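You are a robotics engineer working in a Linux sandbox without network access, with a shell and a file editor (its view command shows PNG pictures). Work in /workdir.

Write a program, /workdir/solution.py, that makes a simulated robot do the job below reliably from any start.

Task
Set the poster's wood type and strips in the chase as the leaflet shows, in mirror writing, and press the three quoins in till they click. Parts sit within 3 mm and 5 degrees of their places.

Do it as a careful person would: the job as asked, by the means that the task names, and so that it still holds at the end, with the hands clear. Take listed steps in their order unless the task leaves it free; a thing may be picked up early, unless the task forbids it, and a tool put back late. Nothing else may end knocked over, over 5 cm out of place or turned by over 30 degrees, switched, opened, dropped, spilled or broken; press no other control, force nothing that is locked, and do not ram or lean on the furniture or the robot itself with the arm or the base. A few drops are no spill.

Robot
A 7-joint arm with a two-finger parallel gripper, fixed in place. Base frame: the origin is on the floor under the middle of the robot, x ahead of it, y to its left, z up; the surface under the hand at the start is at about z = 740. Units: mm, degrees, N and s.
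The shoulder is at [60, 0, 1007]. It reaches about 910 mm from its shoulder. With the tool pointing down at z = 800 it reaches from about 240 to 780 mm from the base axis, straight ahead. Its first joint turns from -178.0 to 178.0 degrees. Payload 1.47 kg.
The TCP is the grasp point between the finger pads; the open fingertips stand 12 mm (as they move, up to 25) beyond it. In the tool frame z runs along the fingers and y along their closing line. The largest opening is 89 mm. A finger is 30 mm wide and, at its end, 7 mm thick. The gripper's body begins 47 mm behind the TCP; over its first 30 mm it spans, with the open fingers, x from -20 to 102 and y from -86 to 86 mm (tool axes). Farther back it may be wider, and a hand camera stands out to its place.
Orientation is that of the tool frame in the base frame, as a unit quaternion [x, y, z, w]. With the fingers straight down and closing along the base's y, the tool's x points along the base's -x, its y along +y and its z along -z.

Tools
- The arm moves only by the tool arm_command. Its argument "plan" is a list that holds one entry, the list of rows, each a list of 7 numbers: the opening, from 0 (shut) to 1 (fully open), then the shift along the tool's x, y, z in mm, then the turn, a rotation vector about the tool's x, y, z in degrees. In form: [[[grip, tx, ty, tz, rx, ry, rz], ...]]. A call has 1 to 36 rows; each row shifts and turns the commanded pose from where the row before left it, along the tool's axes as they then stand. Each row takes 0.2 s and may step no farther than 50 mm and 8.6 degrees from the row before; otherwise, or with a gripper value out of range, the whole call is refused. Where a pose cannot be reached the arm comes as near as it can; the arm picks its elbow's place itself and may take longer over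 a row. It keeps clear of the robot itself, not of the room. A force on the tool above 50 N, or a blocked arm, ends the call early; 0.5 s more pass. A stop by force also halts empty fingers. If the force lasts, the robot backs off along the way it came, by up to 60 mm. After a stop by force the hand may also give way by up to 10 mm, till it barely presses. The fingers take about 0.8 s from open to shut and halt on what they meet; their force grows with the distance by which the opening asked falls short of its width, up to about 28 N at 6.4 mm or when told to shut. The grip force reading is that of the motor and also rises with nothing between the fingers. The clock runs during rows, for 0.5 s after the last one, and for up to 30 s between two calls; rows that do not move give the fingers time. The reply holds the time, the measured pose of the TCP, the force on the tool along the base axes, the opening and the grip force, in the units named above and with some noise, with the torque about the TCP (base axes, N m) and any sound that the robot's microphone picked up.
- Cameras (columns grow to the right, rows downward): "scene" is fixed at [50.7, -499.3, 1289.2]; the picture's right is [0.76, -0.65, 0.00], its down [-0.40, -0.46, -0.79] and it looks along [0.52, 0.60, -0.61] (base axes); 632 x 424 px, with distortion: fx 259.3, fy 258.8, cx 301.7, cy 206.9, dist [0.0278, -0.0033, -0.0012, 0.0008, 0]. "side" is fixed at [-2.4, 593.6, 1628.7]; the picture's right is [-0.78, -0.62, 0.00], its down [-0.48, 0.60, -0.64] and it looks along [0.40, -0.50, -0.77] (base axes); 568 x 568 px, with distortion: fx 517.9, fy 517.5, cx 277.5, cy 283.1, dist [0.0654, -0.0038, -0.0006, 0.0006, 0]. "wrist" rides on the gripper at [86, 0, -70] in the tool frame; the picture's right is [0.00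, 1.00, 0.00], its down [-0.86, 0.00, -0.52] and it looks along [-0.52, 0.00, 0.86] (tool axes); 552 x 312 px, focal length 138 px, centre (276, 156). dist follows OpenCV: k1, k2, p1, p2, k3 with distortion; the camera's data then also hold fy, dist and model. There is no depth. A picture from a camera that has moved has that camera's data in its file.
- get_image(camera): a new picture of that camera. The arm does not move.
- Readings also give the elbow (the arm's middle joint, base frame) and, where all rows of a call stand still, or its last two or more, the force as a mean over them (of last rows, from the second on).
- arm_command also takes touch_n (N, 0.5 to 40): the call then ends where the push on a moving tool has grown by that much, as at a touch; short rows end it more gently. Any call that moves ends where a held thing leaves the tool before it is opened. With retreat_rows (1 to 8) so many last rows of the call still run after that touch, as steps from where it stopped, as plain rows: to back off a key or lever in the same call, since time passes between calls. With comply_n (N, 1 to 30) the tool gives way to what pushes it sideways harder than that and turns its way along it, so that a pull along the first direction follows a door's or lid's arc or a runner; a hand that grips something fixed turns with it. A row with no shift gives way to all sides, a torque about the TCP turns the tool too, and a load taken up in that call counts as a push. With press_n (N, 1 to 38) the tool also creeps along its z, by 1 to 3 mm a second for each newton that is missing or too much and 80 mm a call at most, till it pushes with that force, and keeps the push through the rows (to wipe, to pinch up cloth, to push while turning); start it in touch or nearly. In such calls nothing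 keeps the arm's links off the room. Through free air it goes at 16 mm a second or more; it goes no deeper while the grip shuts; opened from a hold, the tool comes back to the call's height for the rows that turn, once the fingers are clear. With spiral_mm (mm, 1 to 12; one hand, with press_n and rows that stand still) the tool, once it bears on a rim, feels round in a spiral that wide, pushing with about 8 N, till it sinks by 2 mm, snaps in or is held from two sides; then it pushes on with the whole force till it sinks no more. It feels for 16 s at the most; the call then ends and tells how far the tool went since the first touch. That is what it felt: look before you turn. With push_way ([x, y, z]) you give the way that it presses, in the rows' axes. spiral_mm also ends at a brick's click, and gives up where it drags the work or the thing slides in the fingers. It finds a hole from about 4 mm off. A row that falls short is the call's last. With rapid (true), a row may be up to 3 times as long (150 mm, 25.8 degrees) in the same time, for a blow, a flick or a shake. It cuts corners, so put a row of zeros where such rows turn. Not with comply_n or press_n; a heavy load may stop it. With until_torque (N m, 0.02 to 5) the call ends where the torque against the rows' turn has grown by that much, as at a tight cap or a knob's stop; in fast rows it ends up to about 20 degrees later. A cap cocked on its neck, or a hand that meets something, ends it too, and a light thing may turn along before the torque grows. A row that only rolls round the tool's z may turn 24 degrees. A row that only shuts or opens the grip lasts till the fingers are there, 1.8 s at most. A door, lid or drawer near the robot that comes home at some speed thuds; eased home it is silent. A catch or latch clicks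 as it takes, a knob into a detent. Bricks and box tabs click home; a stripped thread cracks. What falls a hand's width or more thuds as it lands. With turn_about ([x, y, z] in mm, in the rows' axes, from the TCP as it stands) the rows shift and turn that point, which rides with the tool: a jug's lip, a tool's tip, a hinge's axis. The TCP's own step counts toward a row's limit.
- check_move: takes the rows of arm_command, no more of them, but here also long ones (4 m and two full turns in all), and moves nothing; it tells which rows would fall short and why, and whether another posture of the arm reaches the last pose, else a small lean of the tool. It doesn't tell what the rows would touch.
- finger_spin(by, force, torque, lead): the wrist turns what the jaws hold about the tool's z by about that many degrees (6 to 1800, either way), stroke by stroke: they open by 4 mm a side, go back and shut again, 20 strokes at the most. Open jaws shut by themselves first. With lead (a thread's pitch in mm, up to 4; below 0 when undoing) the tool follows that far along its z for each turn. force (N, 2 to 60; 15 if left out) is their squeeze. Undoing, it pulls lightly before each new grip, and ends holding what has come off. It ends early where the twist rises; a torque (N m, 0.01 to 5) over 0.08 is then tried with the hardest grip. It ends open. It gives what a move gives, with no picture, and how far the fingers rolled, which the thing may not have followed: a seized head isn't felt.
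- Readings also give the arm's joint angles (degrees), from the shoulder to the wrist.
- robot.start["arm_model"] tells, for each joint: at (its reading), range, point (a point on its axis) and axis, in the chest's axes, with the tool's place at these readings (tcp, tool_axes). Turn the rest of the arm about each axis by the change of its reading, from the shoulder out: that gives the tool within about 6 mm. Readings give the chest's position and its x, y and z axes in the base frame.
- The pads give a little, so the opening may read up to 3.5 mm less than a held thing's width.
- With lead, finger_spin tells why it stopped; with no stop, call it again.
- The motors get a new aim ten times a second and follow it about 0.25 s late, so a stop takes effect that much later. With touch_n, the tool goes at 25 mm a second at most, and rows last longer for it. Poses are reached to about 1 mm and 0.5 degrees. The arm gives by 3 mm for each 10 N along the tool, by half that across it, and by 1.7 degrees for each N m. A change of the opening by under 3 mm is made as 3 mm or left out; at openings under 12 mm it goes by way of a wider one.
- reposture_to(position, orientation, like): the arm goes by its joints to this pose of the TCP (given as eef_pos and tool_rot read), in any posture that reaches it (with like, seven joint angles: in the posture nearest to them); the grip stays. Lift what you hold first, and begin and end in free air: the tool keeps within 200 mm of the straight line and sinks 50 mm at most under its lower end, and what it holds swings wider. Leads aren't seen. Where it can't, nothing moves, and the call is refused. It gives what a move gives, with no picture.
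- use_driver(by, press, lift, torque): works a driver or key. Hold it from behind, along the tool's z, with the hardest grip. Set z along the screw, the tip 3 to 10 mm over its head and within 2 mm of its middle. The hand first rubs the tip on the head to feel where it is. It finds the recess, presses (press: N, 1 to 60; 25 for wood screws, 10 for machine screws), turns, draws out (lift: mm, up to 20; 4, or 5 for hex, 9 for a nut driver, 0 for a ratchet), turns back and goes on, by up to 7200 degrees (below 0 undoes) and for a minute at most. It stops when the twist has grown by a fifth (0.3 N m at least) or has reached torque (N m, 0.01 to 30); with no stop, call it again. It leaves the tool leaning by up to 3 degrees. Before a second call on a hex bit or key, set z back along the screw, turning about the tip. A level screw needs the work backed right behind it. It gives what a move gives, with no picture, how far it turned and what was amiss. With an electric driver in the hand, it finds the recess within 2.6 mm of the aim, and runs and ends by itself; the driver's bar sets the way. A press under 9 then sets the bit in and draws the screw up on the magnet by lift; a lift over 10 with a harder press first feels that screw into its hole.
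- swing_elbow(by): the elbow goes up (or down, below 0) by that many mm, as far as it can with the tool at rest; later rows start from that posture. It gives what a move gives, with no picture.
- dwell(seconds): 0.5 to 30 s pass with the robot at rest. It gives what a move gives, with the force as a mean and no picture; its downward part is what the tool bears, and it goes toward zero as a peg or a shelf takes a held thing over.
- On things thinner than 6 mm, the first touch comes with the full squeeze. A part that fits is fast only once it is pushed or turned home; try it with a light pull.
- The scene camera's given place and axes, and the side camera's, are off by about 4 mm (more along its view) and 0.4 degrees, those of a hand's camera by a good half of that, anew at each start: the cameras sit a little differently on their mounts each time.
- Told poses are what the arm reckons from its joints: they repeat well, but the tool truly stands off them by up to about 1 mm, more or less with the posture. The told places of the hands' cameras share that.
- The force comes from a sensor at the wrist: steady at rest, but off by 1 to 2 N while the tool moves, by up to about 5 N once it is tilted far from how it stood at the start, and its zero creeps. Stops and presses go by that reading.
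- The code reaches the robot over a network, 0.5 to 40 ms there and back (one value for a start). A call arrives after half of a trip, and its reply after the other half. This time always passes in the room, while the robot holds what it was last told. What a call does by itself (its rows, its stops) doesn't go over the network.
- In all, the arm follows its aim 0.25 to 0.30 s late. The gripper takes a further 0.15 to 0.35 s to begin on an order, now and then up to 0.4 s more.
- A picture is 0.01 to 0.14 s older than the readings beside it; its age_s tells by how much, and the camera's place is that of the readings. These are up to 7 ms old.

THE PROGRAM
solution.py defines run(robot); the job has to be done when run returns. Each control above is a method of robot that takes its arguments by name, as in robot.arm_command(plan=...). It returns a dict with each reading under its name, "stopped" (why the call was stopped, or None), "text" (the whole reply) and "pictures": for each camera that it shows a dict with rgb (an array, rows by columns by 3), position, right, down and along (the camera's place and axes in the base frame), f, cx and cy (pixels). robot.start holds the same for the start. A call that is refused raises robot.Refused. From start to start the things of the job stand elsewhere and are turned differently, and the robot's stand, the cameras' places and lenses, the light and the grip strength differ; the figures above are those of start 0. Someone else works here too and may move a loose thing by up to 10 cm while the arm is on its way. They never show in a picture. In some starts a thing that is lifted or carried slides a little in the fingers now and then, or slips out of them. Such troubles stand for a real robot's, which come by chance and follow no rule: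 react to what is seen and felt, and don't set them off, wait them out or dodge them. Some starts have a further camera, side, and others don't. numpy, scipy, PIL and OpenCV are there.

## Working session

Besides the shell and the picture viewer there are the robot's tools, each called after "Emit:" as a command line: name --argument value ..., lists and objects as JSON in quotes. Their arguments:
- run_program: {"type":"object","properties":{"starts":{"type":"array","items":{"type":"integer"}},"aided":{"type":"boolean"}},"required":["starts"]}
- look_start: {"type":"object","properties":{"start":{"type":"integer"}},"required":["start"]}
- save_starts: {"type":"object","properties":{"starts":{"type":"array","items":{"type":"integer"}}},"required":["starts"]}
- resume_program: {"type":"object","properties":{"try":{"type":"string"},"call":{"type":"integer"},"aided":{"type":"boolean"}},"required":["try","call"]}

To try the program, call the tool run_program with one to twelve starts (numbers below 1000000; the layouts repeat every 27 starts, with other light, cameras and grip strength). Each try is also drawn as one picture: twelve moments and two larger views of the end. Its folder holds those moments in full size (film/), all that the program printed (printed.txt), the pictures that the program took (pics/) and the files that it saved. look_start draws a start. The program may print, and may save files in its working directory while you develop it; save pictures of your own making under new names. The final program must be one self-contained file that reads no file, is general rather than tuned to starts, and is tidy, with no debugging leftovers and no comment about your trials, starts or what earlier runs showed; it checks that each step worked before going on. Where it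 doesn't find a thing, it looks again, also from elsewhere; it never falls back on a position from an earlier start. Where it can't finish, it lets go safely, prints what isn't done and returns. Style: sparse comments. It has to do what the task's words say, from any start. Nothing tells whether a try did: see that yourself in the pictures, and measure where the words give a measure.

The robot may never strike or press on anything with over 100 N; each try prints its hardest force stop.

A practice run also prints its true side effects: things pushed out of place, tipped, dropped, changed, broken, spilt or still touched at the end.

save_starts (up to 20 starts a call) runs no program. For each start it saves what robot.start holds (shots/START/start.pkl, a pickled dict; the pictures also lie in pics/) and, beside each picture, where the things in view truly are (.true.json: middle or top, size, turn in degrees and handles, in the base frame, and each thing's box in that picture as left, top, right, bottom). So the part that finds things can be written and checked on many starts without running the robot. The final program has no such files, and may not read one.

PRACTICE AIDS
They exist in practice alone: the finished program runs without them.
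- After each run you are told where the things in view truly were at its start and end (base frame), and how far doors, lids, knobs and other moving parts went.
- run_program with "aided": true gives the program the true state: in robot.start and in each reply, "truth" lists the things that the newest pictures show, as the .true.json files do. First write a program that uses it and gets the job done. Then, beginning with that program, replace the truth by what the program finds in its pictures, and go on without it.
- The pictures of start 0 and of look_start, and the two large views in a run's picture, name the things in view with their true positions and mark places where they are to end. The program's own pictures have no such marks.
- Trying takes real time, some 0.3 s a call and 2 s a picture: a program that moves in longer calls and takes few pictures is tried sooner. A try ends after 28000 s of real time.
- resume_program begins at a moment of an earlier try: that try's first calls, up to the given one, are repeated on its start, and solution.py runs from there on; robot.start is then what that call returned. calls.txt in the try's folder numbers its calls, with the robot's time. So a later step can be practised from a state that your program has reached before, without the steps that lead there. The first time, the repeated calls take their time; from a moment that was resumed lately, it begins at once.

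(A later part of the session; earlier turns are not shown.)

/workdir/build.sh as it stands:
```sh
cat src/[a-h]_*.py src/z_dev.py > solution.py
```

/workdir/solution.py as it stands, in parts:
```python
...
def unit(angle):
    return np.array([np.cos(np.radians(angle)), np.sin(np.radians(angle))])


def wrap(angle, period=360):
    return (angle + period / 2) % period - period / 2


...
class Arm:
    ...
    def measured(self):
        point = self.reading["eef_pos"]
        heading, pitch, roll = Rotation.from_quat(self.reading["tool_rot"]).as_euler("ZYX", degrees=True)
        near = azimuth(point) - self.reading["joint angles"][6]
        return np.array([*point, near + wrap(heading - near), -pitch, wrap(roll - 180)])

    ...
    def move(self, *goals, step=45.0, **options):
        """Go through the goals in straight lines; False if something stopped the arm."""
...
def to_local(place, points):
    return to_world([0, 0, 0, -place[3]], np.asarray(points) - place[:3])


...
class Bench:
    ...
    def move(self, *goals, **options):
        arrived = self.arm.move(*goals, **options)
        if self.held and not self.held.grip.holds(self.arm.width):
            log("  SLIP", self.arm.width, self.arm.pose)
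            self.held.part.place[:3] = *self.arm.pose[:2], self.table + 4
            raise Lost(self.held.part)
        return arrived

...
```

```bash
cd /workdir && cat src/d_chase.py src/e_plan.py src/z_dev.py
```

```text
# The chase's own frame: x to the right, y towards the head, z from the top of its walls.
CHASE_SIZE, CHASE_HEIGHT, CHASE_DEPTH = (245.0, 185.0), 21.0, 16.0
LEFT, HEAD = -108.8, 78.9
MARKS = [rectangle(4.2, 58.5, 115.9, 10.2), rectangle(44.2, 4.2, -55.9, -86.2), rectangle(44.2, 4.2, 36.4, -86.2)]
CHASE_EDGES = [Outline(mark, 0, GREEN) for mark in MARKS] + [Outline(rectangle(*CHASE_SIZE), 0, DARK, None, 5, 8)]


def walls(chase):
    return [Part(SimpleNamespace(size=np.array([length, 14.0]), top=CHASE_HEIGHT),
                 compose(chase, [side * x, side * y, -CHASE_HEIGHT, yaw]))
            for length, x, y, yaw in ((245, 0, 85.7, 0), (185, 115.6, 0, 90)) for side in (-1, 1)]


def turned(polygons, angle):
    return [polygon @ np.array([unit(angle), unit(angle + 90)]) for polygon in polygons]


def spot_chase(view, table):
    """Best match of a dark frame with its green marks: score and place."""
    cell = 3.0
    points = grid([*view.position[:2], table + CHASE_HEIGHT, 0], 480, 480, cell)
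    colours, valid = view.ortho(points)
    light = np.log(colours + 12)
    dark, green = light @ np.float32(DARK), np.clip(light @ np.float32(GREEN), 0, 0.3)
    green -= cv2.blur(green, (7, 7))
    best = (0.0, None)
    for yaw in range(0, 360, 4):
        inner, outer, around = (paint(turned([rectangle(245 + more, 185 + more)], yaw), 168, 168, cell)
                                for more in (-27, 0, 24))
        frame, marks = outer - inner, paint(turned(MARKS, yaw), 168, 168, cell)
        contrast = cv2.filter2D(dark, -1, frame / frame.sum() - (around - outer) / (around - outer).sum())
        score = np.maximum(contrast, 0) * cv2.filter2D(green * valid, -1, marks / marks.sum())
        at = np.unravel_index(score.argmax(), score.shape)
        if score[at] > best[0]:
            best = (score[at], np.array([*points[at], yaw]))
    return best


LEAFLET_WIDTH, LEAFLET_HEIGHT, LEAFLET_LEAN = 416.0, 262.0, 0.58


def spot_leaflet(view, chase):
    """The middle of the leaflet's lower edge, with x pointing behind it: score and place."""
    cell, best = 3.0, (0.0, None)
    edge = np.r_[[-1.0] * 16, [1.0] * round(LEAFLET_WIDTH / cell), [-1.0] * 16][:, None] * cell / LEAFLET_WIDTH
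    for yaw in azimuth(chase) + np.arange(-45, 45, 1.0):
        points = grid([*(chase[:2] + 220 * unit(yaw)), chase[2] - CHASE_HEIGHT, yaw], 135, 420, cell)
        colours, valid = view.ortho(points)
        white = np.log(colours.min(2) + 12)
        rise = np.clip(white[:, 2:] - white[:, :-2], 0, 0.8) * valid[:, 2:] * valid[:, :-2]
        score = cv2.filter2D(rise, -1, edge, borderType=cv2.BORDER_CONSTANT)
        at = np.unravel_index(score.argmax(), score.shape)
        if score[at] > best[0]:
            best = (score[at], np.array([*points[:, 1:-1][at], yaw]))
    return best


def centre_leaflet(views, leaflet):
    """Shift the leaflet's place along its lower edge till the sides of its sheet and its foot match."""
    shifts, width = np.arange(-35, 36), round(LEAFLET_WIDTH)
    out, along = np.meshgrid(np.arange(5, 110, 3.0), np.arange(-36, width + 37) - width / 2)
    sheet, foot = np.dstack([out * LEAFLET_LEAN, along, out]), np.dstack([out, along, 0 * out])
    points, rise = to_world(leaflet, np.hstack([sheet, foot])), 0
    for view in views:
        colours, valid = view.ortho(points)
        white = np.log(colours.min(2) + 12)
        rise = rise + ((white[2:] - white[:-2]) * valid[2:] * valid[:-2]).sum(1)
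    best = gaussian_filter(rise[:len(shifts)] - rise[width:], 2).argmax()
    return compose(leaflet, [0, shifts[best], 0, 0])


class Slot:
    """Where a part belongs, packed towards the head and the left.

    Its neighbours stand `beside` above the walls. The fingers have room to take it anew `aside` from here,
    where it rests `rest` above the floor.
    """

    def __init__(self, name, x, y, yaw=0.0, beside=7.0, aside=16.0, rest=0.0):
        self.kind, self.beside, self.aside, self.rest = KINDS[name], beside, aside, rest
        self.place = np.array([x, y, -CHASE_DEPTH, yaw])
        self.is_quoin = "quoin" in name
        self.along, self.across = (90, 180) if yaw else (180, 90)
        self.is_strip = not (self.kind.is_type or self.is_quoin)
        self.is_narrow = self.kind.size[1] < 12
        self.clicked = False
        self.outlines = self.kind.outlines
        if self.is_strip:
            body = Outline(rectangle(*self.kind.size[:2]), self.kind.size[2], WARM, None, 3.0, 1.5)
            self.outlines = [body.facing(unit(-yaw), unit(-90 - yaw))]

    def offset(self, chase, place):
        turn = wrap(place[3] - chase[3] - self.place[3], self.kind.period)
        return np.r_[to_local(chase, place[:3])[:2] - self.place[:2], turn]


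def forme():
    """The slots in the order of the leaflet."""
    left, on_lugs = LEFT + 17, dict(aside=17.7, rest=6)
    slots = [Slot("dark strip", LEFT + 8.5, HEAD - 68.5, 90, beside=0, aside=36)]
    y = HEAD
    for line, room in ((["long strip"], dict(beside=0)), (["hare", *"NEPO"], {}), (["reglet"], dict(aside=20)),
                       ("OIDUTS", {}), (["rule"], {}), (["long strip"], on_lugs)):
        x, depth = left, KINDS[line[0]].size[1]
        for name in line:
            length = KINDS[name].size[0]
            slots.append(Slot(name, x + length / 2, y - depth / 2, **room))
            x += length
        y -= depth
    return slots + [Slot("dark strip", left + 162 + 8.5, HEAD - 68.5, 90, **on_lugs), Slot("short quoin", -55.9, -68.9),
                    Slot("short quoin", 36.4, -68.9), Slot("long quoin", 98.6, 10.2, 90)]


FRAME = np.array([[x, y, 1] for x in np.linspace(-1, 1, 5) for y in np.linspace(-1, 1, 7) if 1 in (abs(x), abs(y))])
WRIST_POINTS = np.array([[*(52 * unit(angle)), z] for z in range(-320, -100, 24) for angle in range(0, 360, 30)])
# A finger's section: distance from its pad, and from its tip.
FINGER = [(0, 0), (7, 0), (0, 9), (7, 9), (14.5, 9), (0, 22), (7, 22), (14.5, 22)]
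LEANS = sorted(((pitch, roll) for pitch in range(-15, 51, 5) for roll in range(-12, 13, 4)),
               key=lambda lean: abs(lean[0]) + 3 * abs(lean[1]))
TILTS = sorted(product(range(-12, 49, 12), range(-48, 49, 12)), key=np.linalg.norm)
# Where to grip, as a share of the part's length, and how much wider than the part to open.
STANCES = [(0, 10), (0, 5), (0.2, 10), (-0.2, 10), (0.2, 5), (-0.2, 5)]
# How far down a part's sides the fingertips reach: deep to carry it, shallow to set it between its neighbours.
DEEP, MEDIUM, SHALLOW = 13.5, 9.0, 4.8
# A narrow strip is slid home by the last bit of its end, with the fingers' middle this far beyond the line of type.
END_HOLD, BEYOND_LINE = 12.0, 20.3
# Heights: of the fingertips over the chase's floor before a part is lowered, and of the TCP over the table on its way.
OVER_FORME, TRAVEL = 45.0, 80.0


def hand_points(opening):
    """Points on the fingers, their knuckles, the gripper's body, the camera and the wrist, in the tool frame."""
    half, knuckle = opening / 2, 76 + opening / 9
    sections = [(0, 15, half + 8, finger_length(opening)), (0, 18, half + 18, 0), (0, 20, half + 32, -24),
                (0, 20, knuckle, -47), (0, 20, knuckle, -72), (0, 38, 58, -80), (-10, 52, 55, -103), (-10, 52, 55, -145),
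                (86, 18, 18, -50), (86, 18, 18, -70), (80, 24, 18, -92), (60, 20, 12, -115)]
    return np.vstack([WRIST_POINTS] + [FRAME * size + [x, 0, 0] for x, *size in sections])


def in_reach(pose):
    if abs(pose[3] - azimuth(pose)) > 167:
        return False
    fingers = attitude(pose).apply([0, 0, 1])
    wrist = pose[:3] - WRIST * fingers - SHOULDER
    along = wrist @ fingers
    across = np.linalg.norm(wrist - along * fingers)
    return np.hypot(across - 76, along) < 641 and across > 200


def leaflet_gap(leaflet, points):
    x, y, z = np.moveaxis(to_local(leaflet, points), -1, 0)
    front = (z * LEAFLET_LEAN - x) / np.hypot(1, LEAFLET_LEAN)
    return np.max([front, np.abs(y) - LEAFLET_WIDTH / 2, z - LEAFLET_HEIGHT, x - 200], 0).min()


def camera_pose(point, heading, pitch):
    """The pose that brings the wrist camera to a point."""
    return make_pose(point - attitude([0, 0, 0, heading, pitch, 0]).apply(CAMERA), heading, pitch)


class Grip:
    """How the fingers stand on a part: turn from its x, shift along the pads, lean, spare opening and depth."""

    def __init__(self, kind, turn, shift=0.0, lean=(0, 0), spare=10.0, depth=SHALLOW):
        self.kind, self.turn, self.shift, self.lean, self.spare = kind, turn, shift, lean, spare
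        self.width = kind.size[0 if abs(wrap(turn, 180)) > 45 else 1]
        self.span = np.abs(unit(turn + 90)) @ kind.size[:2]
        self.opening = self.span + spare
        self.fingers = np.array([[x, side * (self.opening / 2 + y), finger_length(self.opening) - z]
                                 for x in np.linspace(-15, 15, 7) for y, z in FINGER for side in (-1, 1)])
        self.depth = 0.0
        deepest = self.lowest(self.pose(np.zeros(4))) - 1.5
        self.least_depth = min(SHALLOW if lean == (0, 0) and turn % 180 == 0 else 6.5, deepest)
        self.depth = np.clip(depth, self.least_depth, deepest)

    def pose(self, place):
        heading = place[3] + self.turn
        pose = make_pose([*(place[:2] + self.shift * unit(heading)), place[2] + self.kind.size[2] - self.depth],
                         heading, *self.lean)
        pose[:3] -= attitude(pose).apply([0, 0, finger_length(self.width)])
        return pose

    def lowest(self, pose):
        return tool_points(pose, self.fingers)[:, 2].min()

    def has_room(self, place, others):
        points = tool_points(self.pose(place), self.fingers)
        return not any(np.any((other.gap_to(points) < 1.5) & (points[:, 2] < other.place[2] + other.kind.top + 1.5))
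                       for other in others)

    def holds(self, opening):
        return self.width - 4 < opening < self.span + (2.5 if self.lean[1] == 0 else 7)


import pickle, traceback, time, re, collections
np.set_printoptions(precision=1, suppress=True, linewidth=200, sign=' ')
LOG, PICS, JOBS, CALLS, TRUTH = [], [], [], [0], [None]
def log(*a):
    LOG.append(f"[{len(PICS)}|{CALLS[0]}] " + " ".join(f"{x:.2f}" if isinstance(x, float) else str(x) for x in a))
def log_reading(arm):
    r = arm.reading
    if r.get("heard"): log("  heard" if r["heard"] == "snap" else "  NOISE", r["heard"])
    if r["stopped"] and "as much as was asked" not in r["stopped"]: log("  STOP", r["stopped"], r["gripper_width"])
def log_survey(self):
    missing = [k.name for k in self.wanted()]
    for p in self.loose: missing.remove(p.kind.name)
    log("survey" if self.area is None and len(self.views) < 10 else "SURVEY", len(self.views), "missing", missing, *(f"{p.kind.name}:{p.score:.2f}" for p in self.loose if p.score < 0.8))
def log_hand(self):
    grip, pose, view = self.held.grip, self.arm.measured(), self.last_view
    top = tool_points(pose, [-grip.shift, 0, finger_length(grip.width) - grip.depth])
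    expected = np.array([*top[:2], top[2] - grip.kind.size[2], pose[3] - grip.turn])
    place, _, share = fit([view], grip.kind.outlines, expected, (4, 3, 2))
    PICS[-1].update(held=grip.kind.name, expected=expected)
    log("  hand", to_local([*expected[:3], pose[3]], place[:3])[:2], round(place[3] - expected[3], 1), round(share, 2), self.arm.width)
_look, _init = Bench.look_from, Bench.__init__
def look_from(self, pose):
    v = self.last_view = _look(self, pose)
    PICS.append(dict(rgb=v.rgb.astype(np.uint8), position=v.told, f=v.focal, cx=v.middle[0] + .5, cy=v.middle[1] + .5, w=self.arm.width, truth=TRUTH[0],
                     pose=self.arm.measured(), joints=self.arm.reading["joint angles"], mount=self.mount.copy(), chase=self.chase, **dict(zip(("right", "down", "along"), v.told_axes.as_matrix().T))))
    return v
Bench.look_from = look_from
def init(self, robot):
    _init(self, robot); JOBS.append(self)
Bench.__init__ = init
class Spy:
    def __init__(self, robot): self.r, self.start, self.Refused = robot, robot.start, robot.Refused
    def __getattr__(self, name):
        def call(**kw):
            out = getattr(self.r, name)(**kw); CALLS[0] += 1
            if name == "get_image": TRUTH[0] = out.get("truth")
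            return out
        return call
def judge(job):
    T = TRUTH[0]
    if not T: return
    ch = [t for t in T if "chase" in t["name"]][0]; c = np.array([*ch["centre"][:2], 761, ch["yaw"]], float); c[3] += wrap(job.chase[3] - c[3]); rows = []
    for s in job.slots[:job.done]:
        key = {"hare": "hare cut", "long strip": "long furn", "dark strip": "dark furn"}.get(s.kind.name, f"letter {s.kind.name.lower()} ")
        c2 = [(np.r_[to_local(c, t["centre"])[:2] - s.place[:2], wrap(t["yaw"] - c[3] - s.place[3], s.kind.period), t["tilt"], t["foot_top_z"][0] - 745]) for t in T if key in t["name"]]
        if c2: rows.append(min(c2, key=lambda o: np.hypot(*o[:2]))); log("truth", s.kind.name, rows[-1])
    if rows: print(len(rows), "u v yaw tilt z min", np.min(rows, 0), "max", np.max(rows, 0))
_run = run
def run(robot):
    try:
        _run(Spy(robot))
        judge(JOBS[0])
    except Exception as e:
        LOG.append(traceback.format_exc()); print("CRASH", repr(e)[:200])
    job = JOBS[0]
    print("done", job.done, "clicks", job.arm.clicks, "cpu", round(time.process_time()), dict(collections.Counter(w for l in LOG for w in re.findall(r"\b[A-Z]{4,}\b", l)[:1])))
    open("log.txt", "w").write("\n".join(LOG) + "\n"); pickle.dump(PICS, open("p.pkl", "wb"))
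```

```bash
cd /workdir && cat src/f_bench.py; cat z_.py sh_.py resume.py x_stop.py sub.py ev.sh
```

```text
class Trouble(Exception):
    """The job cannot go on."""


class Lost(Exception):
    """A part is not where it was expected, or has left the fingers."""

    def __init__(self, part):
        self.part = part


class Bench:
    """Moves over the table and keeps track of what lies on it."""

    def __init__(self, robot):
        self.robot, self.arm = robot, Arm(robot)
        self.mount, self.camera_offsets = np.zeros(6), []
        self.table = 740.0
        self.chase = self.leaflet = self.area = None
        self.slots, self.done = forme(), 0
        self.loose, self.mirages, self.drags = [], [], set()
        self.views, self.close = [], []
        self.held = None
        self.lenient = False
        self.uneven, self.crowding = [], 0

    def move(self, *goals, **options):
        arrived = self.arm.move(*goals, **options)
        if self.held and not self.held.grip.holds(self.arm.width):
            log("  SLIP", self.arm.width, self.arm.pose)
            self.held.part.place[:3] = *self.arm.pose[:2], self.table + 4
            raise Lost(self.held.part)
        return arrived

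    def is_free(self, pose, opening=OPEN):
        if not in_reach(pose):
            return False
        points = np.vstack([hand_points(opening), *([self.held.corners] if self.held else [])])
        return self.leaflet is None or leaflet_gap(self.leaflet, tool_points(pose, points)) > 6

    def handiest(self, poses):
        return min(poses, key=lambda pose: (not self.is_free(pose), abs(pose[3] - self.arm.pose[3])))

    def route(self, goal):
        """Stops on a way to the goal that leads above the parts and round the leaflet."""
        start, end = (raised(pose, max(pose[2], self.table + TRAVEL)) for pose in (self.arm.pose, goal))
        opening = self.arm.width if self.held else self.arm.opening
        away = np.r_[-unit(0 if self.leaflet is None else self.leaflet[3]), 0, 0, 0, 0]
        routes = [[start, start + first * away, end + last * away, end] for first, last in sorted(
            ((a, b) for a in range(0, 301, 50) for b in range(0, 301, 50)), key=sum)]

        def blocked(route):
            return sum(not self.is_free(a + (b - a) * t, opening) for a, b in zip(route, route[1:])
                       for t in np.linspace(0, 1, int(np.linalg.norm(b - a) / 20) + 2))

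        route = next((route for route in routes if not blocked(route)), None) or min(routes, key=blocked)
        stops = [self.arm.pose, *route, goal]
        return [b for a, b in zip(stops, stops[1:]) if (a != b).any()] + [goal]

    def straighten(self):
        """Bring the arm back into its plain posture, well away from everything."""
        angle = azimuth(self.arm.pose)
        self.move(*self.route(make_pose([*(SHOULDER[:2] + 450 * unit(angle)), self.table + 190], angle)))
        self.arm.untwist()

    def travel(self, goal):
        for _ in range(3):
            if self.move(*self.route(goal)):
                return
            log("  HALTED", self.arm.reading["stopped"], self.arm.pose, goal)
            self.move(raised(self.arm.pose, self.arm.pose[2] + 30), step=10)
            self.straighten()
        raise Trouble("the arm was stopped on its way")

    def look_from(self, pose):
        if not self.held:
            self.arm.opening = OPEN
            if self.arm.twist > 55:
                self.straighten()
        self.travel(pose)
        if not self.held and self.arm.width < OPEN - 3:
            self.arm.set_opening(OPEN)
        picture = self.robot.get_image(camera="wrist")["pictures"]["wrist"]
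        # The camera's told place and the tool's differ by a steady offset; go by the tool's.
        self.camera_offsets.append(picture["position"] - tool_points(self.arm.measured(), CAMERA))
        return View(picture, picture["position"] - np.mean(self.camera_offsets, 0), self.arm.width, self.mount)

    def overlook(self, point, height=250):
        """A view from above a point, or a slanting one where the hand cannot get there."""
        angle = azimuth(point)
        poses = (camera_pose([*(point[:2] - back * unit(angle)), self.table + height], angle, np.clip(23 + back / 5, 0, 35))
                 for back in sorted(range(-160, 201, 40), key=lambda back: abs(back - 1)))
        pose = next(filter(self.is_free, poses), None)
        return None if pose is None else self.look_from(pose)

    def over_chase(self, x, y, z, heading):
        return make_pose(to_world(self.chase, [x, y, z]), self.chase[3] + heading)

    def in_chase(self, place):
        return self.chase is not None and np.all(np.abs(to_local(self.chase, place[:3])[:2]) < (-LEFT, HEAD))

    def confirm_chase(self, guess):
        """Look for the chase from above a guess. Returns the view if it is there."""
        view = self.overlook(guess[:2] - 50 * unit(azimuth(guess)), 270)
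        place = None if view is None else spot_chase(view, self.table)[1]
        if place is not None:
            place, _, share = fit([view], CHASE_EDGES, place, (7, 5, 3, 2), free=(0, 1, 2, 3))
            if share > 0.35:
                self.chase = np.array([*place[:2], self.table + CHASE_HEIGHT, place[3]])
                return view
        return None

    def find_chase(self):
        high = []
        for angles, radius in (((5, 45), 360), ((25, -30, 80), 420)):
            for angle in angles:
                point = [*(SHOULDER[:2] + radius * unit(angle)), self.table + 390]
                high.append(self.look_from(camera_pose(point, angle, 34)))
            for score, place in sorted((spot_chase(view, self.table) for view in high), key=lambda s: -s[0])[:2]:
                if place is not None:
                    self.find_leaflet(high, place)
                    view = self.confirm_chase(place)
                    if view:
                        return high, view
        raise Trouble("the chase was not found")

    def find_leaflet(self, views, chase):
        self.leaflet = max((spot_leaflet(view, chase) for view in views), key=lambda s: s[0])[1]
        if self.leaflet is None:
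            raise Trouble("the leaflet was not found")

    def feel_floor(self):
        arm, heights = self.arm, []
        arm.opening = 18
        for x in (-25, 25):
            above = make_pose(to_world(self.chase, [x, 10, finger_length(18) - CHASE_DEPTH + 6]), azimuth(self.chase))
            if heights:
                arm.move(raised(arm.pose, above[2]), above)
            else:
                self.travel(above)
            if arm.move(raised(above, above[2] - 12), step=0.5, touch_n=2.5):
                raise Trouble("the chase's floor was not felt")
            heights.append(arm.pose[2] - finger_length(18))
        arm.move(raised(arm.pose, arm.pose[2] + 30))
        self.chase[2] = np.mean(heights) + CHASE_DEPTH
        self.table = self.chase[2] - CHASE_HEIGHT

    def calibrate(self):
        """Find the chase and the leaflet, and how the camera really sits on the hand."""
        for _ in range(2):
            high, overview = self.find_chase()
            self.feel_floor()
            views = [overview]
            for turn, side, height in ((0, 55, 85), (-130, 0, 110), (0, -55, 120), (130, 0, 90)):
                point = self.chase[:2] + side * unit(self.leaflet[3] + 90)
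                pose = make_pose([*point, self.chase[2] + height], azimuth(point) + turn)
                if self.is_free(pose):
                    views.append(self.look_from(pose))
            chase, mount, _ = fit(views[:1], CHASE_EDGES, self.chase, (4, 3), mount=self.mount)
            chase, mount, share = fit(views, CHASE_EDGES, chase, (7, 5, 4, 3, 2, 2), mount=mount)
            log("chase", chase, mount, share, "offset", np.mean(self.camera_offsets, 0))
            if share > 0.38:
                self.chase, self.mount = chase, mount
                for view in high:
                    view.set_mount(mount)
                self.find_leaflet(high, chase)
                log("leaflet", self.leaflet)
                return
        raise Trouble("the chase's edges were not clear enough to go by")

    def look_at_chase(self, choose_pose):
        """A close view, in which the chase is measured anew."""
        for least in (0.42, 0.3, 0.2):
            view = self.look_from(choose_pose())
            stayed = fit([view], CHASE_EDGES, self.chase, (4, 3, 2), trust=3)
            moved = fit([view], CHASE_EDGES, self.chase, (9, 5, 3, 2))
            log("  SHIFTED", moved[0] - self.chase, stayed[2], moved[2]) if moved[2] > stayed[2] + 0.15 else None
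            place, _, share = moved if moved[2] > stayed[2] + 0.15 else stayed
            if share > least:
                self.chase = place
                return view
            log("  RECHASE", share)
            self.confirm_chase(self.chase)
        raise Trouble("the chase is no longer in sight")

    def set_parts(self):
        return [Part(slot.kind, compose(self.chase, slot.place)) for slot in self.slots[:self.done]]

    def obstacles(self, part):
        return [other for other in self.loose + self.set_parts() + walls(self.chase) if other is not part]

    def wanted(self):
        return [slot.kind for slot in self.slots[self.done:]]

    def note_parts(self, view, centre, radius, kinds, floor):
        """Add what a view shows to the loose parts, and keep the best sightings of each kind."""
        in_place = self.set_parts() + walls(self.chase)
        found = [part for kind in dict.fromkeys(kinds) for part in scan(view, kind, centre, radius, floor, self.lenient)
                 if leaflet_gap(self.leaflet, part.place[:3] + [0, 0, kind.top]) > 14
                 and not any(part.overlaps(other) for other in in_place)
                 and not any(part.overlaps(other) for other in self.mirages if other.kind is kind)]
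        self.loose = distinct(self.loose + found, self.wanted())

    def survey(self, thorough=False):
        """Look over the table for the parts that are still wanted."""
        spots = [(220, -310), (90, -300), (-40, -300), (-170, -300), (-150, 0), (-150, 300), (-20, 300), (100, 300), (220, 290)]
        if thorough:
            side = [(180, 420), (60, 190), (20, 420), (-90, 190), (-130, 410), (-210, 200)]
            spots = [(x, -y) for x, y in side] + [(-40, 0)] + side[::-1]
        spots = to_world([*self.chase[:3], self.leaflet[3]], np.c_[spots, np.zeros(len(spots))])
        self.views = []
        for spot in spots[::1 if azimuth(self.arm.pose) < azimuth(self.chase) else -1]:
            view = self.overlook(spot)
            if view:
                self.views.append(view)
                self.note_parts(view, spot[:2], 250, self.wanted(), self.table + 4)
        self.leaflet = centre_leaflet(self.views, self.leaflet)
        log_survey(self)

    def count(self, kind):
        return sum(part.kind is kind for part in self.loose)

    def search(self, part):
        """Look afresh round the place where a part was last, and then on top of the forme."""
        self.loose = [other for other in self.loose if other is not part]
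        centre, known, views = part.place[:2], self.count(part.kind), []
        for inward in (50, -40, 140):
            view = self.count(part.kind) == known and self.overlook(centre - inward * unit(azimuth(centre)), 235)
            if view:
                views.append(view)
                self.note_parts(view, centre, 170, self.wanted(), self.table + 4)
        if self.count(part.kind) == known:
            for view in views:
                self.note_parts(view, self.chase[:2], 130, [part.kind], self.chase[2] + 5)
        for other in self.loose:
            if other.kind is part.kind and other.overlaps(part):
                other.bumps = part.bumps
        log("  SEARCH", len(views), [(o.place, round(o.score, 2)) for o in self.loose if o.kind is part.kind])

    def floor_under(self, views, kind, place):
        """The chase's floor, a wooden tray's or the grey table, going by the colour round the part."""
        if self.in_chase(place):
            return self.chase[2] - CHASE_DEPTH
        return self.table + (0 if greyness(views, Part(kind, place).ring()) > 0.4 else 4)

    def measure(self, views, part):
        """The part's place by its edges in two views, and the share of them that agree."""
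        place, _, share = fit(views, part.kind.outlines, part.place, (4, 3, 2), free=(0, 1, 2, 3))
        floor = self.floor_under(views, part.kind, place)
        log("  z", part.kind.name, round(place[2] - floor, 1), round(floor - self.table), round(share, 2)) if abs(place[2] - floor) > 2 else None
        if place[2] - floor < 4.5:
            place, _, share = fit(views, part.kind.outlines, [*place[:2], floor, place[3]], (3, 2))
        return place, share

    def close_views(self, part, pose):
        """Two views of a part, if possible with the hand turned as for a pose."""
        back, angle = 22 if part.kind.size[0] > 100 else 62, azimuth(part.place)
        poses = [] if pose is None else [pose + [*(-aside * unit(pose[3])), up, 0, 0, 0] for aside, up in (
            (0, 58), (back, 36), (back / 2, 36), (50, 70), (-25, 90), (80, 90), (0, 95))]
        poses += [camera_pose(part.place[:3] + [*(-away * unit(angle + turn)), 175], angle, 35)
                  for away in (40, 80, 120) for turn in (-40, 40)]
        poses = sorted(filter(self.is_free, poses), key=lambda p: not would_see(p, part.corners(part.kind.top, 7)))
        return [self.look_from(pose) for pose in poses[:2]]

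    def recognise(self, views, kind, near):
        """A part of this kind by a place, if both its looks and its edges agree."""
        sightings = [seen for view in views for seen in scan(view, kind, near[:2], 16, near[2], self.lenient)]
        if not sightings:
            return None
        seen = max(sightings, key=lambda p: p.score)
        place, share = self.measure(views, seen)
        log("  seen", kind.name, place, round(seen.score, 2), round(share, 2), place - near)
        least = max(0.55, (2.0 if self.lenient else 2.2) - 2 * seen.score)
        return Part(kind, place, seen.score + 0.1) if share > least else None

    def inspect(self, part, pose):
        """Make sure what a part is, and measure it and its nearest neighbours."""
        views = self.close = self.close_views(part, pose)
        near = distinct(filter(None, (self.recognise(views, kind, part.place) for kind in dict.fromkeys(self.wanted()))))
        near = [seen for seen in near if not any(seen.overlaps(other) for other in self.set_parts())]
        if not near:
            self.mirages.append(Part(part.kind, part.place))
            raise Lost(part)
        seen = max(near, key=lambda p: (p.kind is part.kind, p.overlaps(part)))
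        log("  RIVAL", seen.kind.name) if seen.kind is not part.kind else None
        seen.place[3] = part.place[3] + wrap(seen.place[3] - part.place[3], seen.kind.period)
        part.kind, part.place, part.score = seen.kind, seen.place, seen.score
        self.loose = [other for other in self.loose if other is part or not other.overlaps(part)]
        for other in self.loose:
            if other is not part and other.gap_to(part.body()).min() < 26:
                place, share = self.measure(views, other)
                if share > 0.6 and np.linalg.norm(place[:3] - other.place[:3]) < 8:
                    other.place = place
# ortho crops of the chase: python z_.py cols run:i,j
from lib import *
ims=[]
for a in sys.argv[2:]:
    r,idx=a.split(':'); P=pickle.load(open(f'runs/{r}/p.pkl','rb'))
    for i in idx.split(','):
        p=P[int(i)]; v=mkview(p); c,ok=v.ortho(grid(p['chase']+[0,0,2,0],130,100,0.6)); c=np.ascontiguousarray(c[::-1]*1.2); cv2.putText(c,r[9:]+':'+i,(3,14),0,.5,(0,255,255)); ims.append(c)
save(ims,cols=int(sys.argv[1]))
from lib import *
ims=[]; C={}
for a in sys.argv[2:]:
    r,idx=a.split(':'); P=C.setdefault(r,pickle.load(open(f'runs/{r}/p.pkl','rb')))
    ims+=[P[int(i)]['rgb'][:250]*1.15 for i in idx.split(',')]
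save(ims,cols=int(sys.argv[1]))
# usage: resume.py run pic done -> solution.py that skips calibration (state from that run)
import sys,pickle,subprocess,re
from t37 import *
run,pic,done=sys.argv[1],int(sys.argv[2]),int(sys.argv[3])
P,L=leaf_of(run); off=[l for l in open(f'runs/{run}/log.txt') if ' chase [' in l][0].split('offset')[1].strip(' []\n').split()
subprocess.run(['sh','build.sh'])
open('solution.py','a').write(f'''
def calibrate(self):
    self.chase, self.mount, self.leaflet = np.array({P[pic]['chase'].tolist()}), np.array({P[pic]['mount'].tolist()}), np.array({L.tolist()})
    self.table, self.done, self.camera_offsets = self.chase[2] - 21, {done}, [np.array({[float(o) for o in off]})] * 20
Bench.calibrate = calibrate
''' + (open(sys.argv[4]).read() if len(sys.argv)>4 else ''))
def work(self):
    self.calibrate(); self.survey()
    frame = to_world(self.chase, np.c_[rectangle(*CHASE_SIZE), np.zeros(4)])
    self.area = Delaunay([part.place[:2] for part in self.loose] + list(frame[:, :2]))
    self.fill(self.slots[self.done]); self.done += 1
    return ["stop"]
Job.work = work
Job.undone = lambda self: []
def sub(f,a,b):
    f='/workdir/src/'+f; s=open(f).read(); assert s.count(a)==1,(f,a,s.count(a)); open(f,'w').write(s.replace(a,b))
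def between(f,a,z,b):
    f='/workdir/src/'+f; s=open(f).read(); assert s.count(a)==1,(f,a,s.count(a)); i=s.index(a); j=s.index(z,i+1) if z else len(s); open(f,'w').write(s[:i]+b+s[j:])
# usage: ev.sh run pattern before after
grep -E -B${3:-0} -A${4:-0} "$2" runs/$1/log.txt | cut -c1-190 | sed 's/  */ /g'
```

```bash
cd /workdir && python z_.py 3 031_start92:75,79,83,86,87 && grep -n "" runs/031_start92/calls.txt | sed -n '476,500p' | cut -c1-260
```

```text
476:476 736.3 s get_image
477:477 741.9 s arm_command
478:478 741.9 s get_image
479:479 743.1 s arm_command
480:480 743.1 s get_image
481:481 744.7 s arm_command
482:482 746.5 s arm_command
483:483 747.8 s arm_command
484:484 749.0 s arm_command
485:485 754.9 s arm_command
486:486 754.9 s get_image
487:487 755.9 s arm_command
488:488 758.4 s arm_command
489:489 760.1 s arm_command
490:490 760.9 s arm_command
491:491 762.8 s arm_command
492:492 764.2 s arm_command
493:493 765.6 s arm_command
494:494 766.7 s arm_command
495:495 767.5 s arm_command
496:496 768.6 s arm_command
497:497 769.5 s arm_command
498:498 771.4 s arm_command
499:499 771.4 s get_image
500:500 772.2 s arm_command
```

View /workdir/v/a.png

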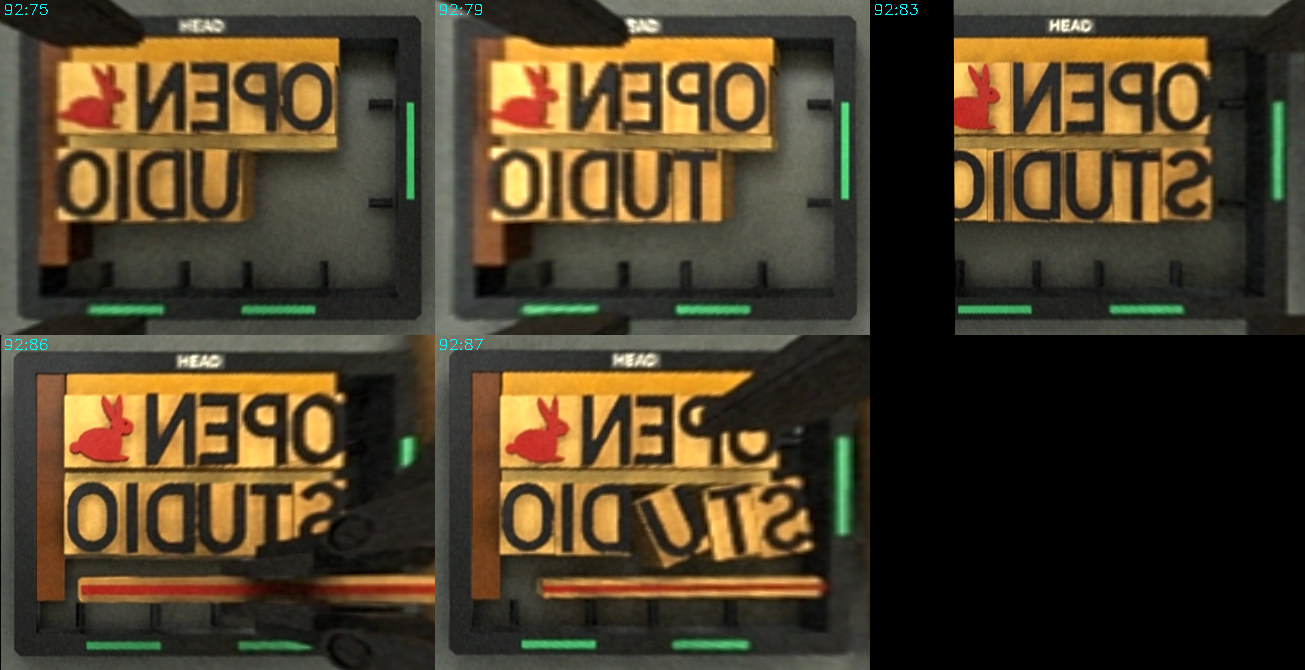

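```bash
cd /workdir
for d in runs/02[1-9]_* runs/03*; do [ -f $d/log.txt ] || continue; n=$(grep -c SLIP $d/log.txt); [ $n -gt 0 ] && { echo "== $d $(tail -1 $d/printed.txt | cut -c1-40)"; awk '/\] [A-Za-z]/{cur=$2" "$3} /SLIP/{print "   ",cur,$0}' $d/log.txt | cut -c1-130 | sed 's/  */ /g'; }; done; ls -d runs/02[1-9]_* runs/03* | wc -l; sh ev.sh 031_start143 '\] rule' 8 22
```

```text
== runs/021_start60 done 20 clicks 3 cpu 227 {'POSTURE': 3, 
 O [ [50|273] SLIP 33.10 [807.2 392.2 811.9 28.1 35. -12. ]
== runs/022_start45 done 20 clicks 3 cpu 39 {'POSTURE': 1, '
 long strip [80|475] SLIP 0.00 [ 648.7 -242. 807.7 -90.8 0. 0. ]
== runs/024_start88 done 5 clicks 0 cpu 216 {'POSTURE': 3, '
 E [ [74|238] SLIP 30.40 [ 535.3 24.2 819.5 -144.1 0. 0. ]
== runs/028_start92 done 9 clicks 0 cpu 183 {'POSTURE': 3, '
 I [ [78|449] SLIP 30.40 [501.1 174.9 819.4 48.5 -15. 8.9]
== runs/028_start93 done 20 clicks 3 cpu 51 {'POSTURE': 3, '
 I [ [55|298] SLIP 30.80 [525.4 98.9 795.8 -0.3 0. 0. ]
== runs/028_start96 done 17 clicks 0 cpu 143 {'SHIFTED': 1, 
 long strip [99|577] SLIP 0.00 [ 506.6 175.6 790. 23.4 0. 0. ]
== runs/031_start138 done 20 clicks 3 cpu 85 {'POSTURE': 2, '
 short quoin [111|602] SLIP 0.00 [347.6 -62.1 809. 61.3 0. 0. ]
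== runs/031_start92 done 14 clicks 0 cpu 46 {'STOP': 1, 'SLI
 dark strip [19|53] SLIP 0.00 [438.4 174. 790.2 -0.1 0. 0. ]
48
[87|459] S [ 417.8 441.1 743.8 99. ]
[89|463] seen S [ 417.4 441.1 743.8 92.7] 0.92 0.90 [-0.4 -0. 0. -6.3]
[89|466] grip 0 0.00 (0, 0) 10 13.50 w 42.00 [-0.2 -0.2 -0. -0.1 0.1 0.1]
[90|469] hand [-1.5 -0. ] -1.70 0.74 42.00
[90|471] stage 0.00 42.00
[90|478] feel [-0.5 -1.1 0. 0.9] 2
[90|482] feel [ 0.1 -0.7 -0.1 1.3] 2
[91|486] set S [ 1.3 -1.8 2.2] 0.90
[91|486] rule [ 472.3 -241.9 743.8 91.1]
[93|490] seen rule [ 472.3 -241.8 743.8 90.1] 0.89 1.00 [-0. 0.1 0. -1. ]
[93|493] grip 180 0.00 (0, 0) 10 13.50 w 10.00 [-0.7 0.2 -1. -0.3 -0. 0.2]
[94|496] hand [-0.6 0.6] 0.00 1.00 10.00
[94|498] stage 0.00 10.00
[94|506] feel [-5.9 0.3 2.2 0.5] 2
[95|510] set rule [19.9 -8.9 0.1] 1.00
[95|511] NUDGE 180
[95|515] feel [-0.8 -0.5 0.3 0.8] 1
[96|518] set rule [ 2.3 -9.4 -0.2] 1.00
[96|519] NUDGE 90
[96|524] feel [-2.8 -0.6 0. 1.2] 3
[97|528] set rule [ 2.3 -7.8 0.1] 1.00
[97|529] NUDGE 90
[97|534] feel [-0.4 -0.6 0.1 1.4] 2
[98|537] set rule [ 2.8 -0.9 -0.1] 1.00
[98|537] long strip [ 428.9 -242.7 743.8 91.1]
[100|541] seen long strip [ 428.3 -242. 743.8 91.1] 0.93 1.00 [-0.5 0.7 0. 0. ]
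[100|544] grip 180 0.00 (0, 0) 10 13.50 w 16.80 [ 0.1 -0.1 -0.3 0. 0.1 0.2]
[101|547] hand [-1.3 0.3] -0.00 1.00 16.80
[101|549] stage 0.00 16.80
[101|556] feel [-0.2 -0.4 0.1 1.1] 2
[101|560] feel [-0.4 -0.4 0.7 1.6] 2
```

```bash
cd /workdir && for d in runs/031_*; do echo "$d: $(awk '/\] (rule|reglet) /{f=1} /\] (O|long strip) /{f=0} f' $d/log.txt | grep -E 'feel|set ' | sed 's/^[^ ]* *//; s/  */ /g' | tr '\n' ';' | cut -c1-420)"; done; python z_.py 3 031_start143:90,93,94,95,96,97
```

```text
runs/031_start134: feel [-0.5 -0.7 0.4 1.3] 2;set reglet [16.8 -1.7 0.1] 1.00;feel [-1.2 -1.3 0.2 0.7] 2;set reglet [ 1.4 -1.4 -0. ] 1.00;feel [ 0. -1.1 -0.1 0.5] 1;set rule [17.8 -1.3 0.2] 1.00;feel [ 0.5 -1.1 -0.1 1.5] 2;set rule [ 3.6 -1.7 0.2] 1.00;
runs/031_start136: feel [-1. -1. 0.1 1. ] 2;set reglet [16.9 -2. 0.5] 1.00;feel [ 1.2 -1.4 0.1 0.7] 2;set reglet [ 1. -1.8 0.3] 1.00;feel [-0.6 -0.8 0.2 0.8] 2;set rule [17.2 -1.5 0. ] 0.94;feel [ 0.3 -1. -0. 0.9] 2;set rule [ 1.7 -0.8 0.1] 1.00;
runs/031_start137: feel [-1.1 -1.2 0.2 0.9] 2;set reglet [17.2 -1.8 0.3] 1.00;feel [-0. -1.3 0. 0.7] 2;set reglet [ 1.1 -1.9 0.3] 1.00;feel [-1. -1.2 -0.3 1.2] 2;set rule [18.1 -2.1 0.1] 1.00;feel [ 0. -1.4 -0. 0.6] 2;set rule [ 1.4 -1.9 0.5] 1.00;
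runs/031_start138: feel [ 0. -1.1 0. 0.4] 1;set reglet [17.3 -1.1 -0.2] 1.00;feel [ 1.3 -1.6 -0.1 1.5] 2;set reglet [ 1.1 -1.1 -0.1] 1.00;feel [ 0.2 -0.6 0. 1.5] 2;set rule [19.3 -1.6 -0.6] 1.00;feel [ 0.7 -0.9 0.1 1.5] 2;set rule [ 1.1 -1.8 0.1] 1.00;
runs/031_start139: feel [-0.4 -0.7 0.1 1.6] 2;set reglet [18. -1.9 0.1] 1.00;feel [-0. -1.7 0. 0.6] 3;set reglet [ 1.1 -1.8 0.1] 1.00;feel [-5.9 0. 1.1 0.4] 2;set rule [17.4 -7.1 -0.3] 1.00;feel [-0.2 -1.2 -0.4 1.1] 2;set rule [ 1.1 -6.8 0.1] 1.00;feel [-0.3 0. 0.1 1.9] 2;set rule [ 1. -1.8 -0.3] 1.00;
runs/031_start141: feel [-0.2 -1.1 -0.2 0.9] 2;set reglet [19.4 -2.1 0.4] 1.00;feel [-0.4 -1.1 -0.2 0.9] 2;set reglet [ 1.5 -2.8 0. ] 1.00;feel [-0.7 -1.1 -0.2 0.9] 2;set rule [20.9 -1.9 0.1] 0.89;feel [-1.1 -0.6 0.4 1. ] 2;set rule [ 2.4 -2.2 -0.1] 0.90;
runs/031_start143: feel [-0.3 -0.5 -0.1 0.5] 1;set reglet [19.3 -1.4 0.5] 1.00;feel [ 1.2 -1.3 -0.2 0.7] 2;set reglet [ 0.5 -1.4 0.2] 1.00;feel [-5.9 0.3 2.2 0.5] 2;set rule [19.9 -8.9 0.1] 1.00;feel [-0.8 -0.5 0.3 0.8] 1;set rule [ 2.3 -9.4 -0.2] 1.00;feel [-2.8 -0.6 0. 1.2] 3;set rule [ 2.3 -7.8 0.1] 1.00;feel [-0.4 -0.6 0.1 1.4] 2;set rule [ 2.8 -0.9 -0.1] 1.00;
runs/031_start53: feel [ 0.2 -1. -0.3 0.9] 2;set reglet [18.4 -1.3 -0. ] 1.00;feel [-0. -1.7 -0.1 0.6] 2;set reglet [ 1.1 -1.7 0.1] 0.97;feel [-0.6 -0.9 0.1 1.1] 2;set rule [17.3 -1.3 -0.1] 0.95;feel [-0.3 -0.8 0.2 1. ] 1;set rule [ 1.1 -1.4 0.2] 1.00;
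runs/031_start92: feel [-0.7 -0.8 0.1 0.9] 2;set reglet [19.7 -1.7 -0.1] 1.00;feel [ 0.6 -1.6 -0.1 0.6] 2;set reglet [ 1.2 -0.7 0. ] 1.00;feel [-4.7 0.2 0.9 1.2] 1;set rule [-0.6 7. -1.1] 0.69;
runs/031_start96: feel [-0.7 -1.2 0. 1. ] 1;set reglet [18.5 -1.3 0.1] 1.00;feel [ 0.2 -1.3 0.1 1. ] 2;set reglet [ 0.7 -0.7 0. ] 1.00;feel [-0.2 -1. -0.1 0.8] 2;set rule [19.5 -1.6 -0.1] 1.00;feel [-0.2 -0.6 0. 0.9] 2;set rule [ 2.8 -1.5 -0. ] 1.00;
```

View /workdir/v/a.png

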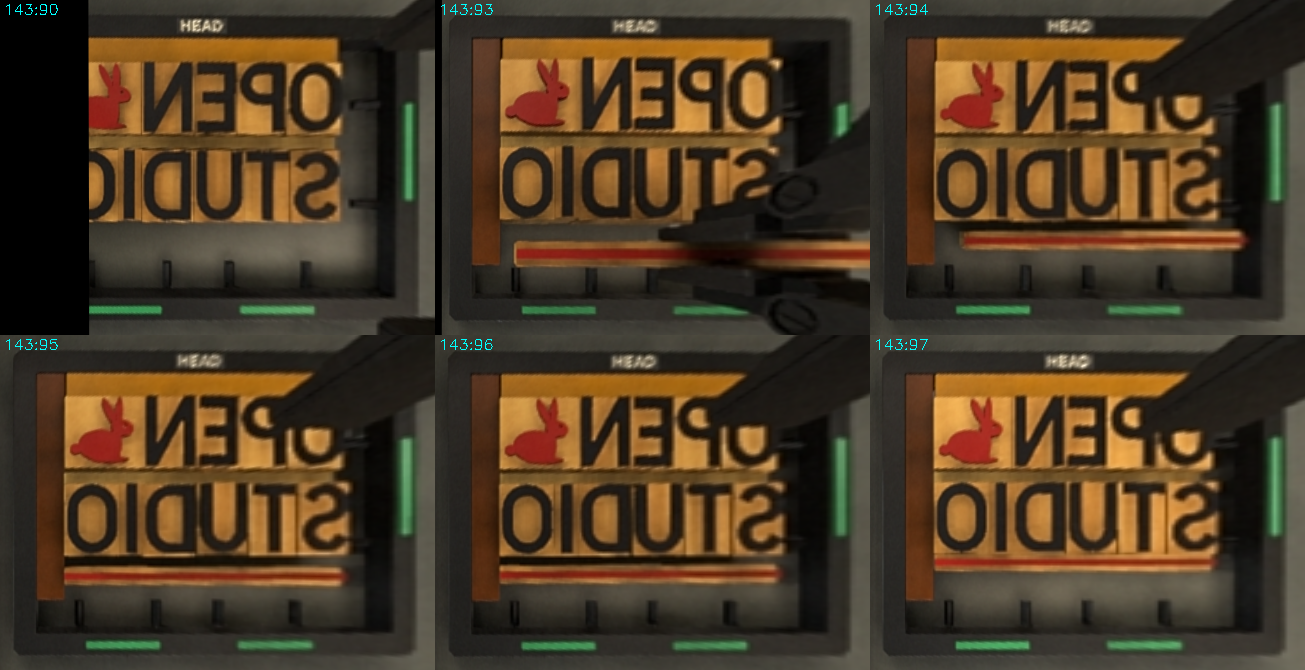

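```bash
cd /workdir && for d in runs/02[2-9]_* runs/031*; do [ -f $d/log.txt ] && awk -v d=$d '/\] [A-Za-z]/{cur=$2" "$3} /NUDGE/{n=1} /stage/{n=0} / feel /{s=$0; sub(/.*feel \[ */,"",s); split(s,a," "); tot++; if (a[1]+0 < -3.5 && !n) print d, cur, $0} END{}' $d/log.txt; done | sed 's/  */ /g' | cut -c1-120; cat runs/02[2-9]_*/log.txt runs/031*/log.txt | grep -c ' feel '
python - <<'E'
open('/workdir/x_probe.py','w').write('''
def run(robot):
    arm = Arm(robot); P = pickle.load(open("/workdir/runs/031_start143/p.pkl","rb")) if False else None
    chase = np.array(CH)
    def show(tag):
        m = arm.measured(); f = arm.force
        print(tag, to_local(chase, m[:3]), np.round(wrap(m[3]-chase[3]),1), m[4:], "F", to_local([0,0,0,chase[3]], f), "T", to_local([0,0,0,chase[3]], np.array(arm.reading["ft_torque"]))*10, arm.width, (arm.reading["stopped"] or "")[:20])
    arm.opening = 0
    show("start")
    way = np.r_[unit(chase[3]+90),0,0,0,0]
    for i in range(16):
        arm.move(arm.pose + 1.0*way); show(i)
    robot.get_image(camera="wrist")
''')
E
python - <<'E'
import pickle,subprocess
P=pickle.load(open('/workdir/runs/031_start143/p.pkl','rb'))
subprocess.run(['sh','build.sh'],cwd='/workdir')
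open('/workdir/solution.py','a').write(f"CH={P[93]['chase'].tolist()}\n"+open('/workdir/x_probe.py').read())
E
```

```text
runs/028_start92 I [ [65|367] feel [-5.7 0.4 1. 1.7] 2
runs/028_start92 I [ [84|480] feel [-5.8 0.4 1.1 1.7] 2
runs/028_start96 long strip [123|644] feel [-6.1 0.3 2. 0.6] 2
runs/028_start96 long strip [162|765] feel [-6.3 0.5 1.5 1.2] 2
runs/028_start96 long strip [204|896] feel [-5.9 0.8 2.2 1. ] 2
runs/031_start138 I [ [73|358] feel [-5.9 -0.1 1.3 1. ] 2
runs/031_start139 rule [ [79|466] feel [-5.9 0. 1.1 0.4] 2
runs/031_start143 I [ [72|353] feel [-6.1 0.1 1.2 1.3] 2
runs/031_start143 rule [ [94|506] feel [-5.9 0.3 2.2 0.5] 2
runs/031_start92 rule [ [87|495] feel [-4.7 0.2 0.9 1.2] 1
1283
```

Emit:
resume_program --try "031_start143" --call 502

```text
start 143: the program ran to its end; ended at 805 s after 17 calls; force stops 0; side effects: forme s is still touched; forme rule is still touched; picture: runs/032_start143/film.png
truly, at the start (base frame, mm): poster chase middle [479.0, 89.0, 750.0], turned -92.0 degrees; poster letter o block middle [582.0, 264.0, 756.0], turned 176.0 degrees; poster letter p block middle [582.0, 463.0, 756.0], turned -137.0 degrees; poster letter e block middle [390.0, 321.0, 756.0], turned -87.0 degrees; poster letter n block middle [320.0, 438.0, 756.0], turned -166.0 degrees; hare cut block middle [492.0, 440.0, 756.0], turned -93.0 degrees; poster letter s block middle [418.0, 440.0, 756.0], turned -88.0 degrees; poster letter t block middle [388.0, 373.0, 756.0], turned 44.0 degrees; poster letter u block middle [492.0, 365.0, 756.0], turned -93.0 degrees; poster letter d block middle [513.0, 305.0, 756.0], turned 145.0 degrees; poster letter i block middle [317.0, 277.0, 756.0], turned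 -96.0 degrees; poster letter o block middle [719.0, 367.0, 752.0], turned 86.0 degrees; long furniture strip middle [602.0, -242.0, 752.0], turned -89.0 degrees; long furniture strip middle [428.0, -242.0, 752.0], turned -89.0 degrees; dark furniture strip middle [554.0, -242.0, 752.0], turned -91.0 degrees; dark furniture strip middle [380.0, -242.0, 752.0], turned -91.0 degrees
truly, at the end (base frame, mm): poster chase middle [482.0, 90.0, 750.0], turned -91.0 degrees; poster letter o block middle [522.0, 34.0, 757.0], turned -91.0 degrees; poster letter p block middle [522.0, 65.0, 757.0], turned -91.0 degrees; poster letter e block middle [523.0, 92.0, 757.0], turned -91.0 degrees; poster letter n block middle [524.0, 120.0, 757.0], turned -91.0 degrees; hare cut block middle [524.0, 158.0, 757.0], turned -91.0 degrees; poster letter s block middle [471.0, 29.0, 757.0], turned -89.0 degrees; poster letter t block middle [471.0, 60.0, 757.0], turned -91.0 degrees; poster letter u block middle [472.0, 89.0, 757.0], turned -90.0 degrees; poster letter d block middle [472.0, 121.0, 757.0], turned -91.0 degrees; poster letter i block middle [472.0, 143.0, 757.0], turned -91.0 degrees; poster letter o block middle [472.0, 166.0, 757.0], turned 89.0 degrees; long furniture strip middle [553.0, 98.0, 753.0], turned 89.0 degrees; long furniture strip middle [428.0, -242.0, 752.0], turned -89.0 degrees; dark furniture strip middle [495.0, 190.0, 753.0], turned -1.0 degrees; dark furniture strip middle [380.0, -242.0, 752.0], turned -91.0 degrees
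start [ 89.8 -51.1  24.6] 179.9 [-0.2 -0. ] F [-0.2  0.1 -0.3] T [-0.3 -0.   0.1] 10.0 
0 [ 89.7 -49.7  24.8] 179.9 [-0.2 -0. ] F [-0.1  0.2 -0.4] T [-0.2 -0.5 -0.1] 10.0 
1 [ 89.7 -49.8  24.8] 179.9 [-0.2 -0. ] F [-0.2  0.2 -0.3] T [-0.2 -0.6 -0.1] 10.0 
2 [ 90.  -47.9  24.9] 179.9 [-0.2 -0. ] F [-0.2  0.4  0. ] T [-0.5 -0.6 -0.1] 10.0 
3 [ 89.1 -47.3  24.9] 179.9 [-0.2 -0. ] F [-0.   0.2 -0.1] T [-0.3 -0.3 -0.1] 10.0 
4 [ 89.8 -45.5  24.7] 179.9 [-0.2 -0. ] F [-0.2  0.2 -0.3] T [-0.3 -0.6 -0.1] 10.0 
5 [ 90.1 -45.1  24.7] 179.9 [-0.2 -0. ] F [-0.2  0.5 -0.8] T [-0.6 -0.7  0. ] 10.0 
6 [ 89.9 -44.5  24.6] 179.9 [-0.2 -0. ] F [ 0.  -0.1  0. ] T [ 0.  -0.8 -0.1] 10.0 
7 [ 90.1 -42.9  24.8] 179.9 [-0.2 -0. ] F [-0.2  0.4 -0.4] T [-0.3 -0.6 -0.1] 10.0 
8 [ 89.3 -42.2  25. ] 179.9 [-0.2 -0. ] F [ 0.2 -0.3  0. ] T [-0.5 -0.5 -0.1] 10.0 
9 [ 89.9 -41.8  24.9] 179.9 [-0.2  0.1] F [ 0.5 -2.5  0.8] T [-0.6 -0.4  0.2] 10.0 
10 [ 89.9 -41.6  24.9] -180.0 [-0.2  0.2] F [-0.2 -3.   0.9] T [-0.8 -0.3  0.3] 10.0 
11 [ 89.8 -41.4  24.9] -180.0 [-0.2  0.3] F [ 0.6 -4.5  1.8] T [-0.9 -0.4  0.4] 10.0 
12 [ 90.2 -40.9  24.8] -180.0 [-0.2  0.5] F [ 0.8 -7.2  3.7] T [-1.2 -0.2  0.9] 10.0 
13 [ 90.2 -40.8  24.8] -179.9 [-0.2  0.5] F [ 0.5 -7.4  3.6] T [-1.2 -0.2  0.9] 10.0 
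14 [ 90.  -36.7  24.8] -180.0 [ 0.1  0.1] F [ 0.4 -2.7  0.8] T [-0.4 -0.4  0.3] 10.0 
15 [ 90.3 -36.5  24.8] -180.0 [ 0.2  0.2] F [-0.1 -3.5  1.4] T [-0.9 -0.5  0.4] 10.0
```

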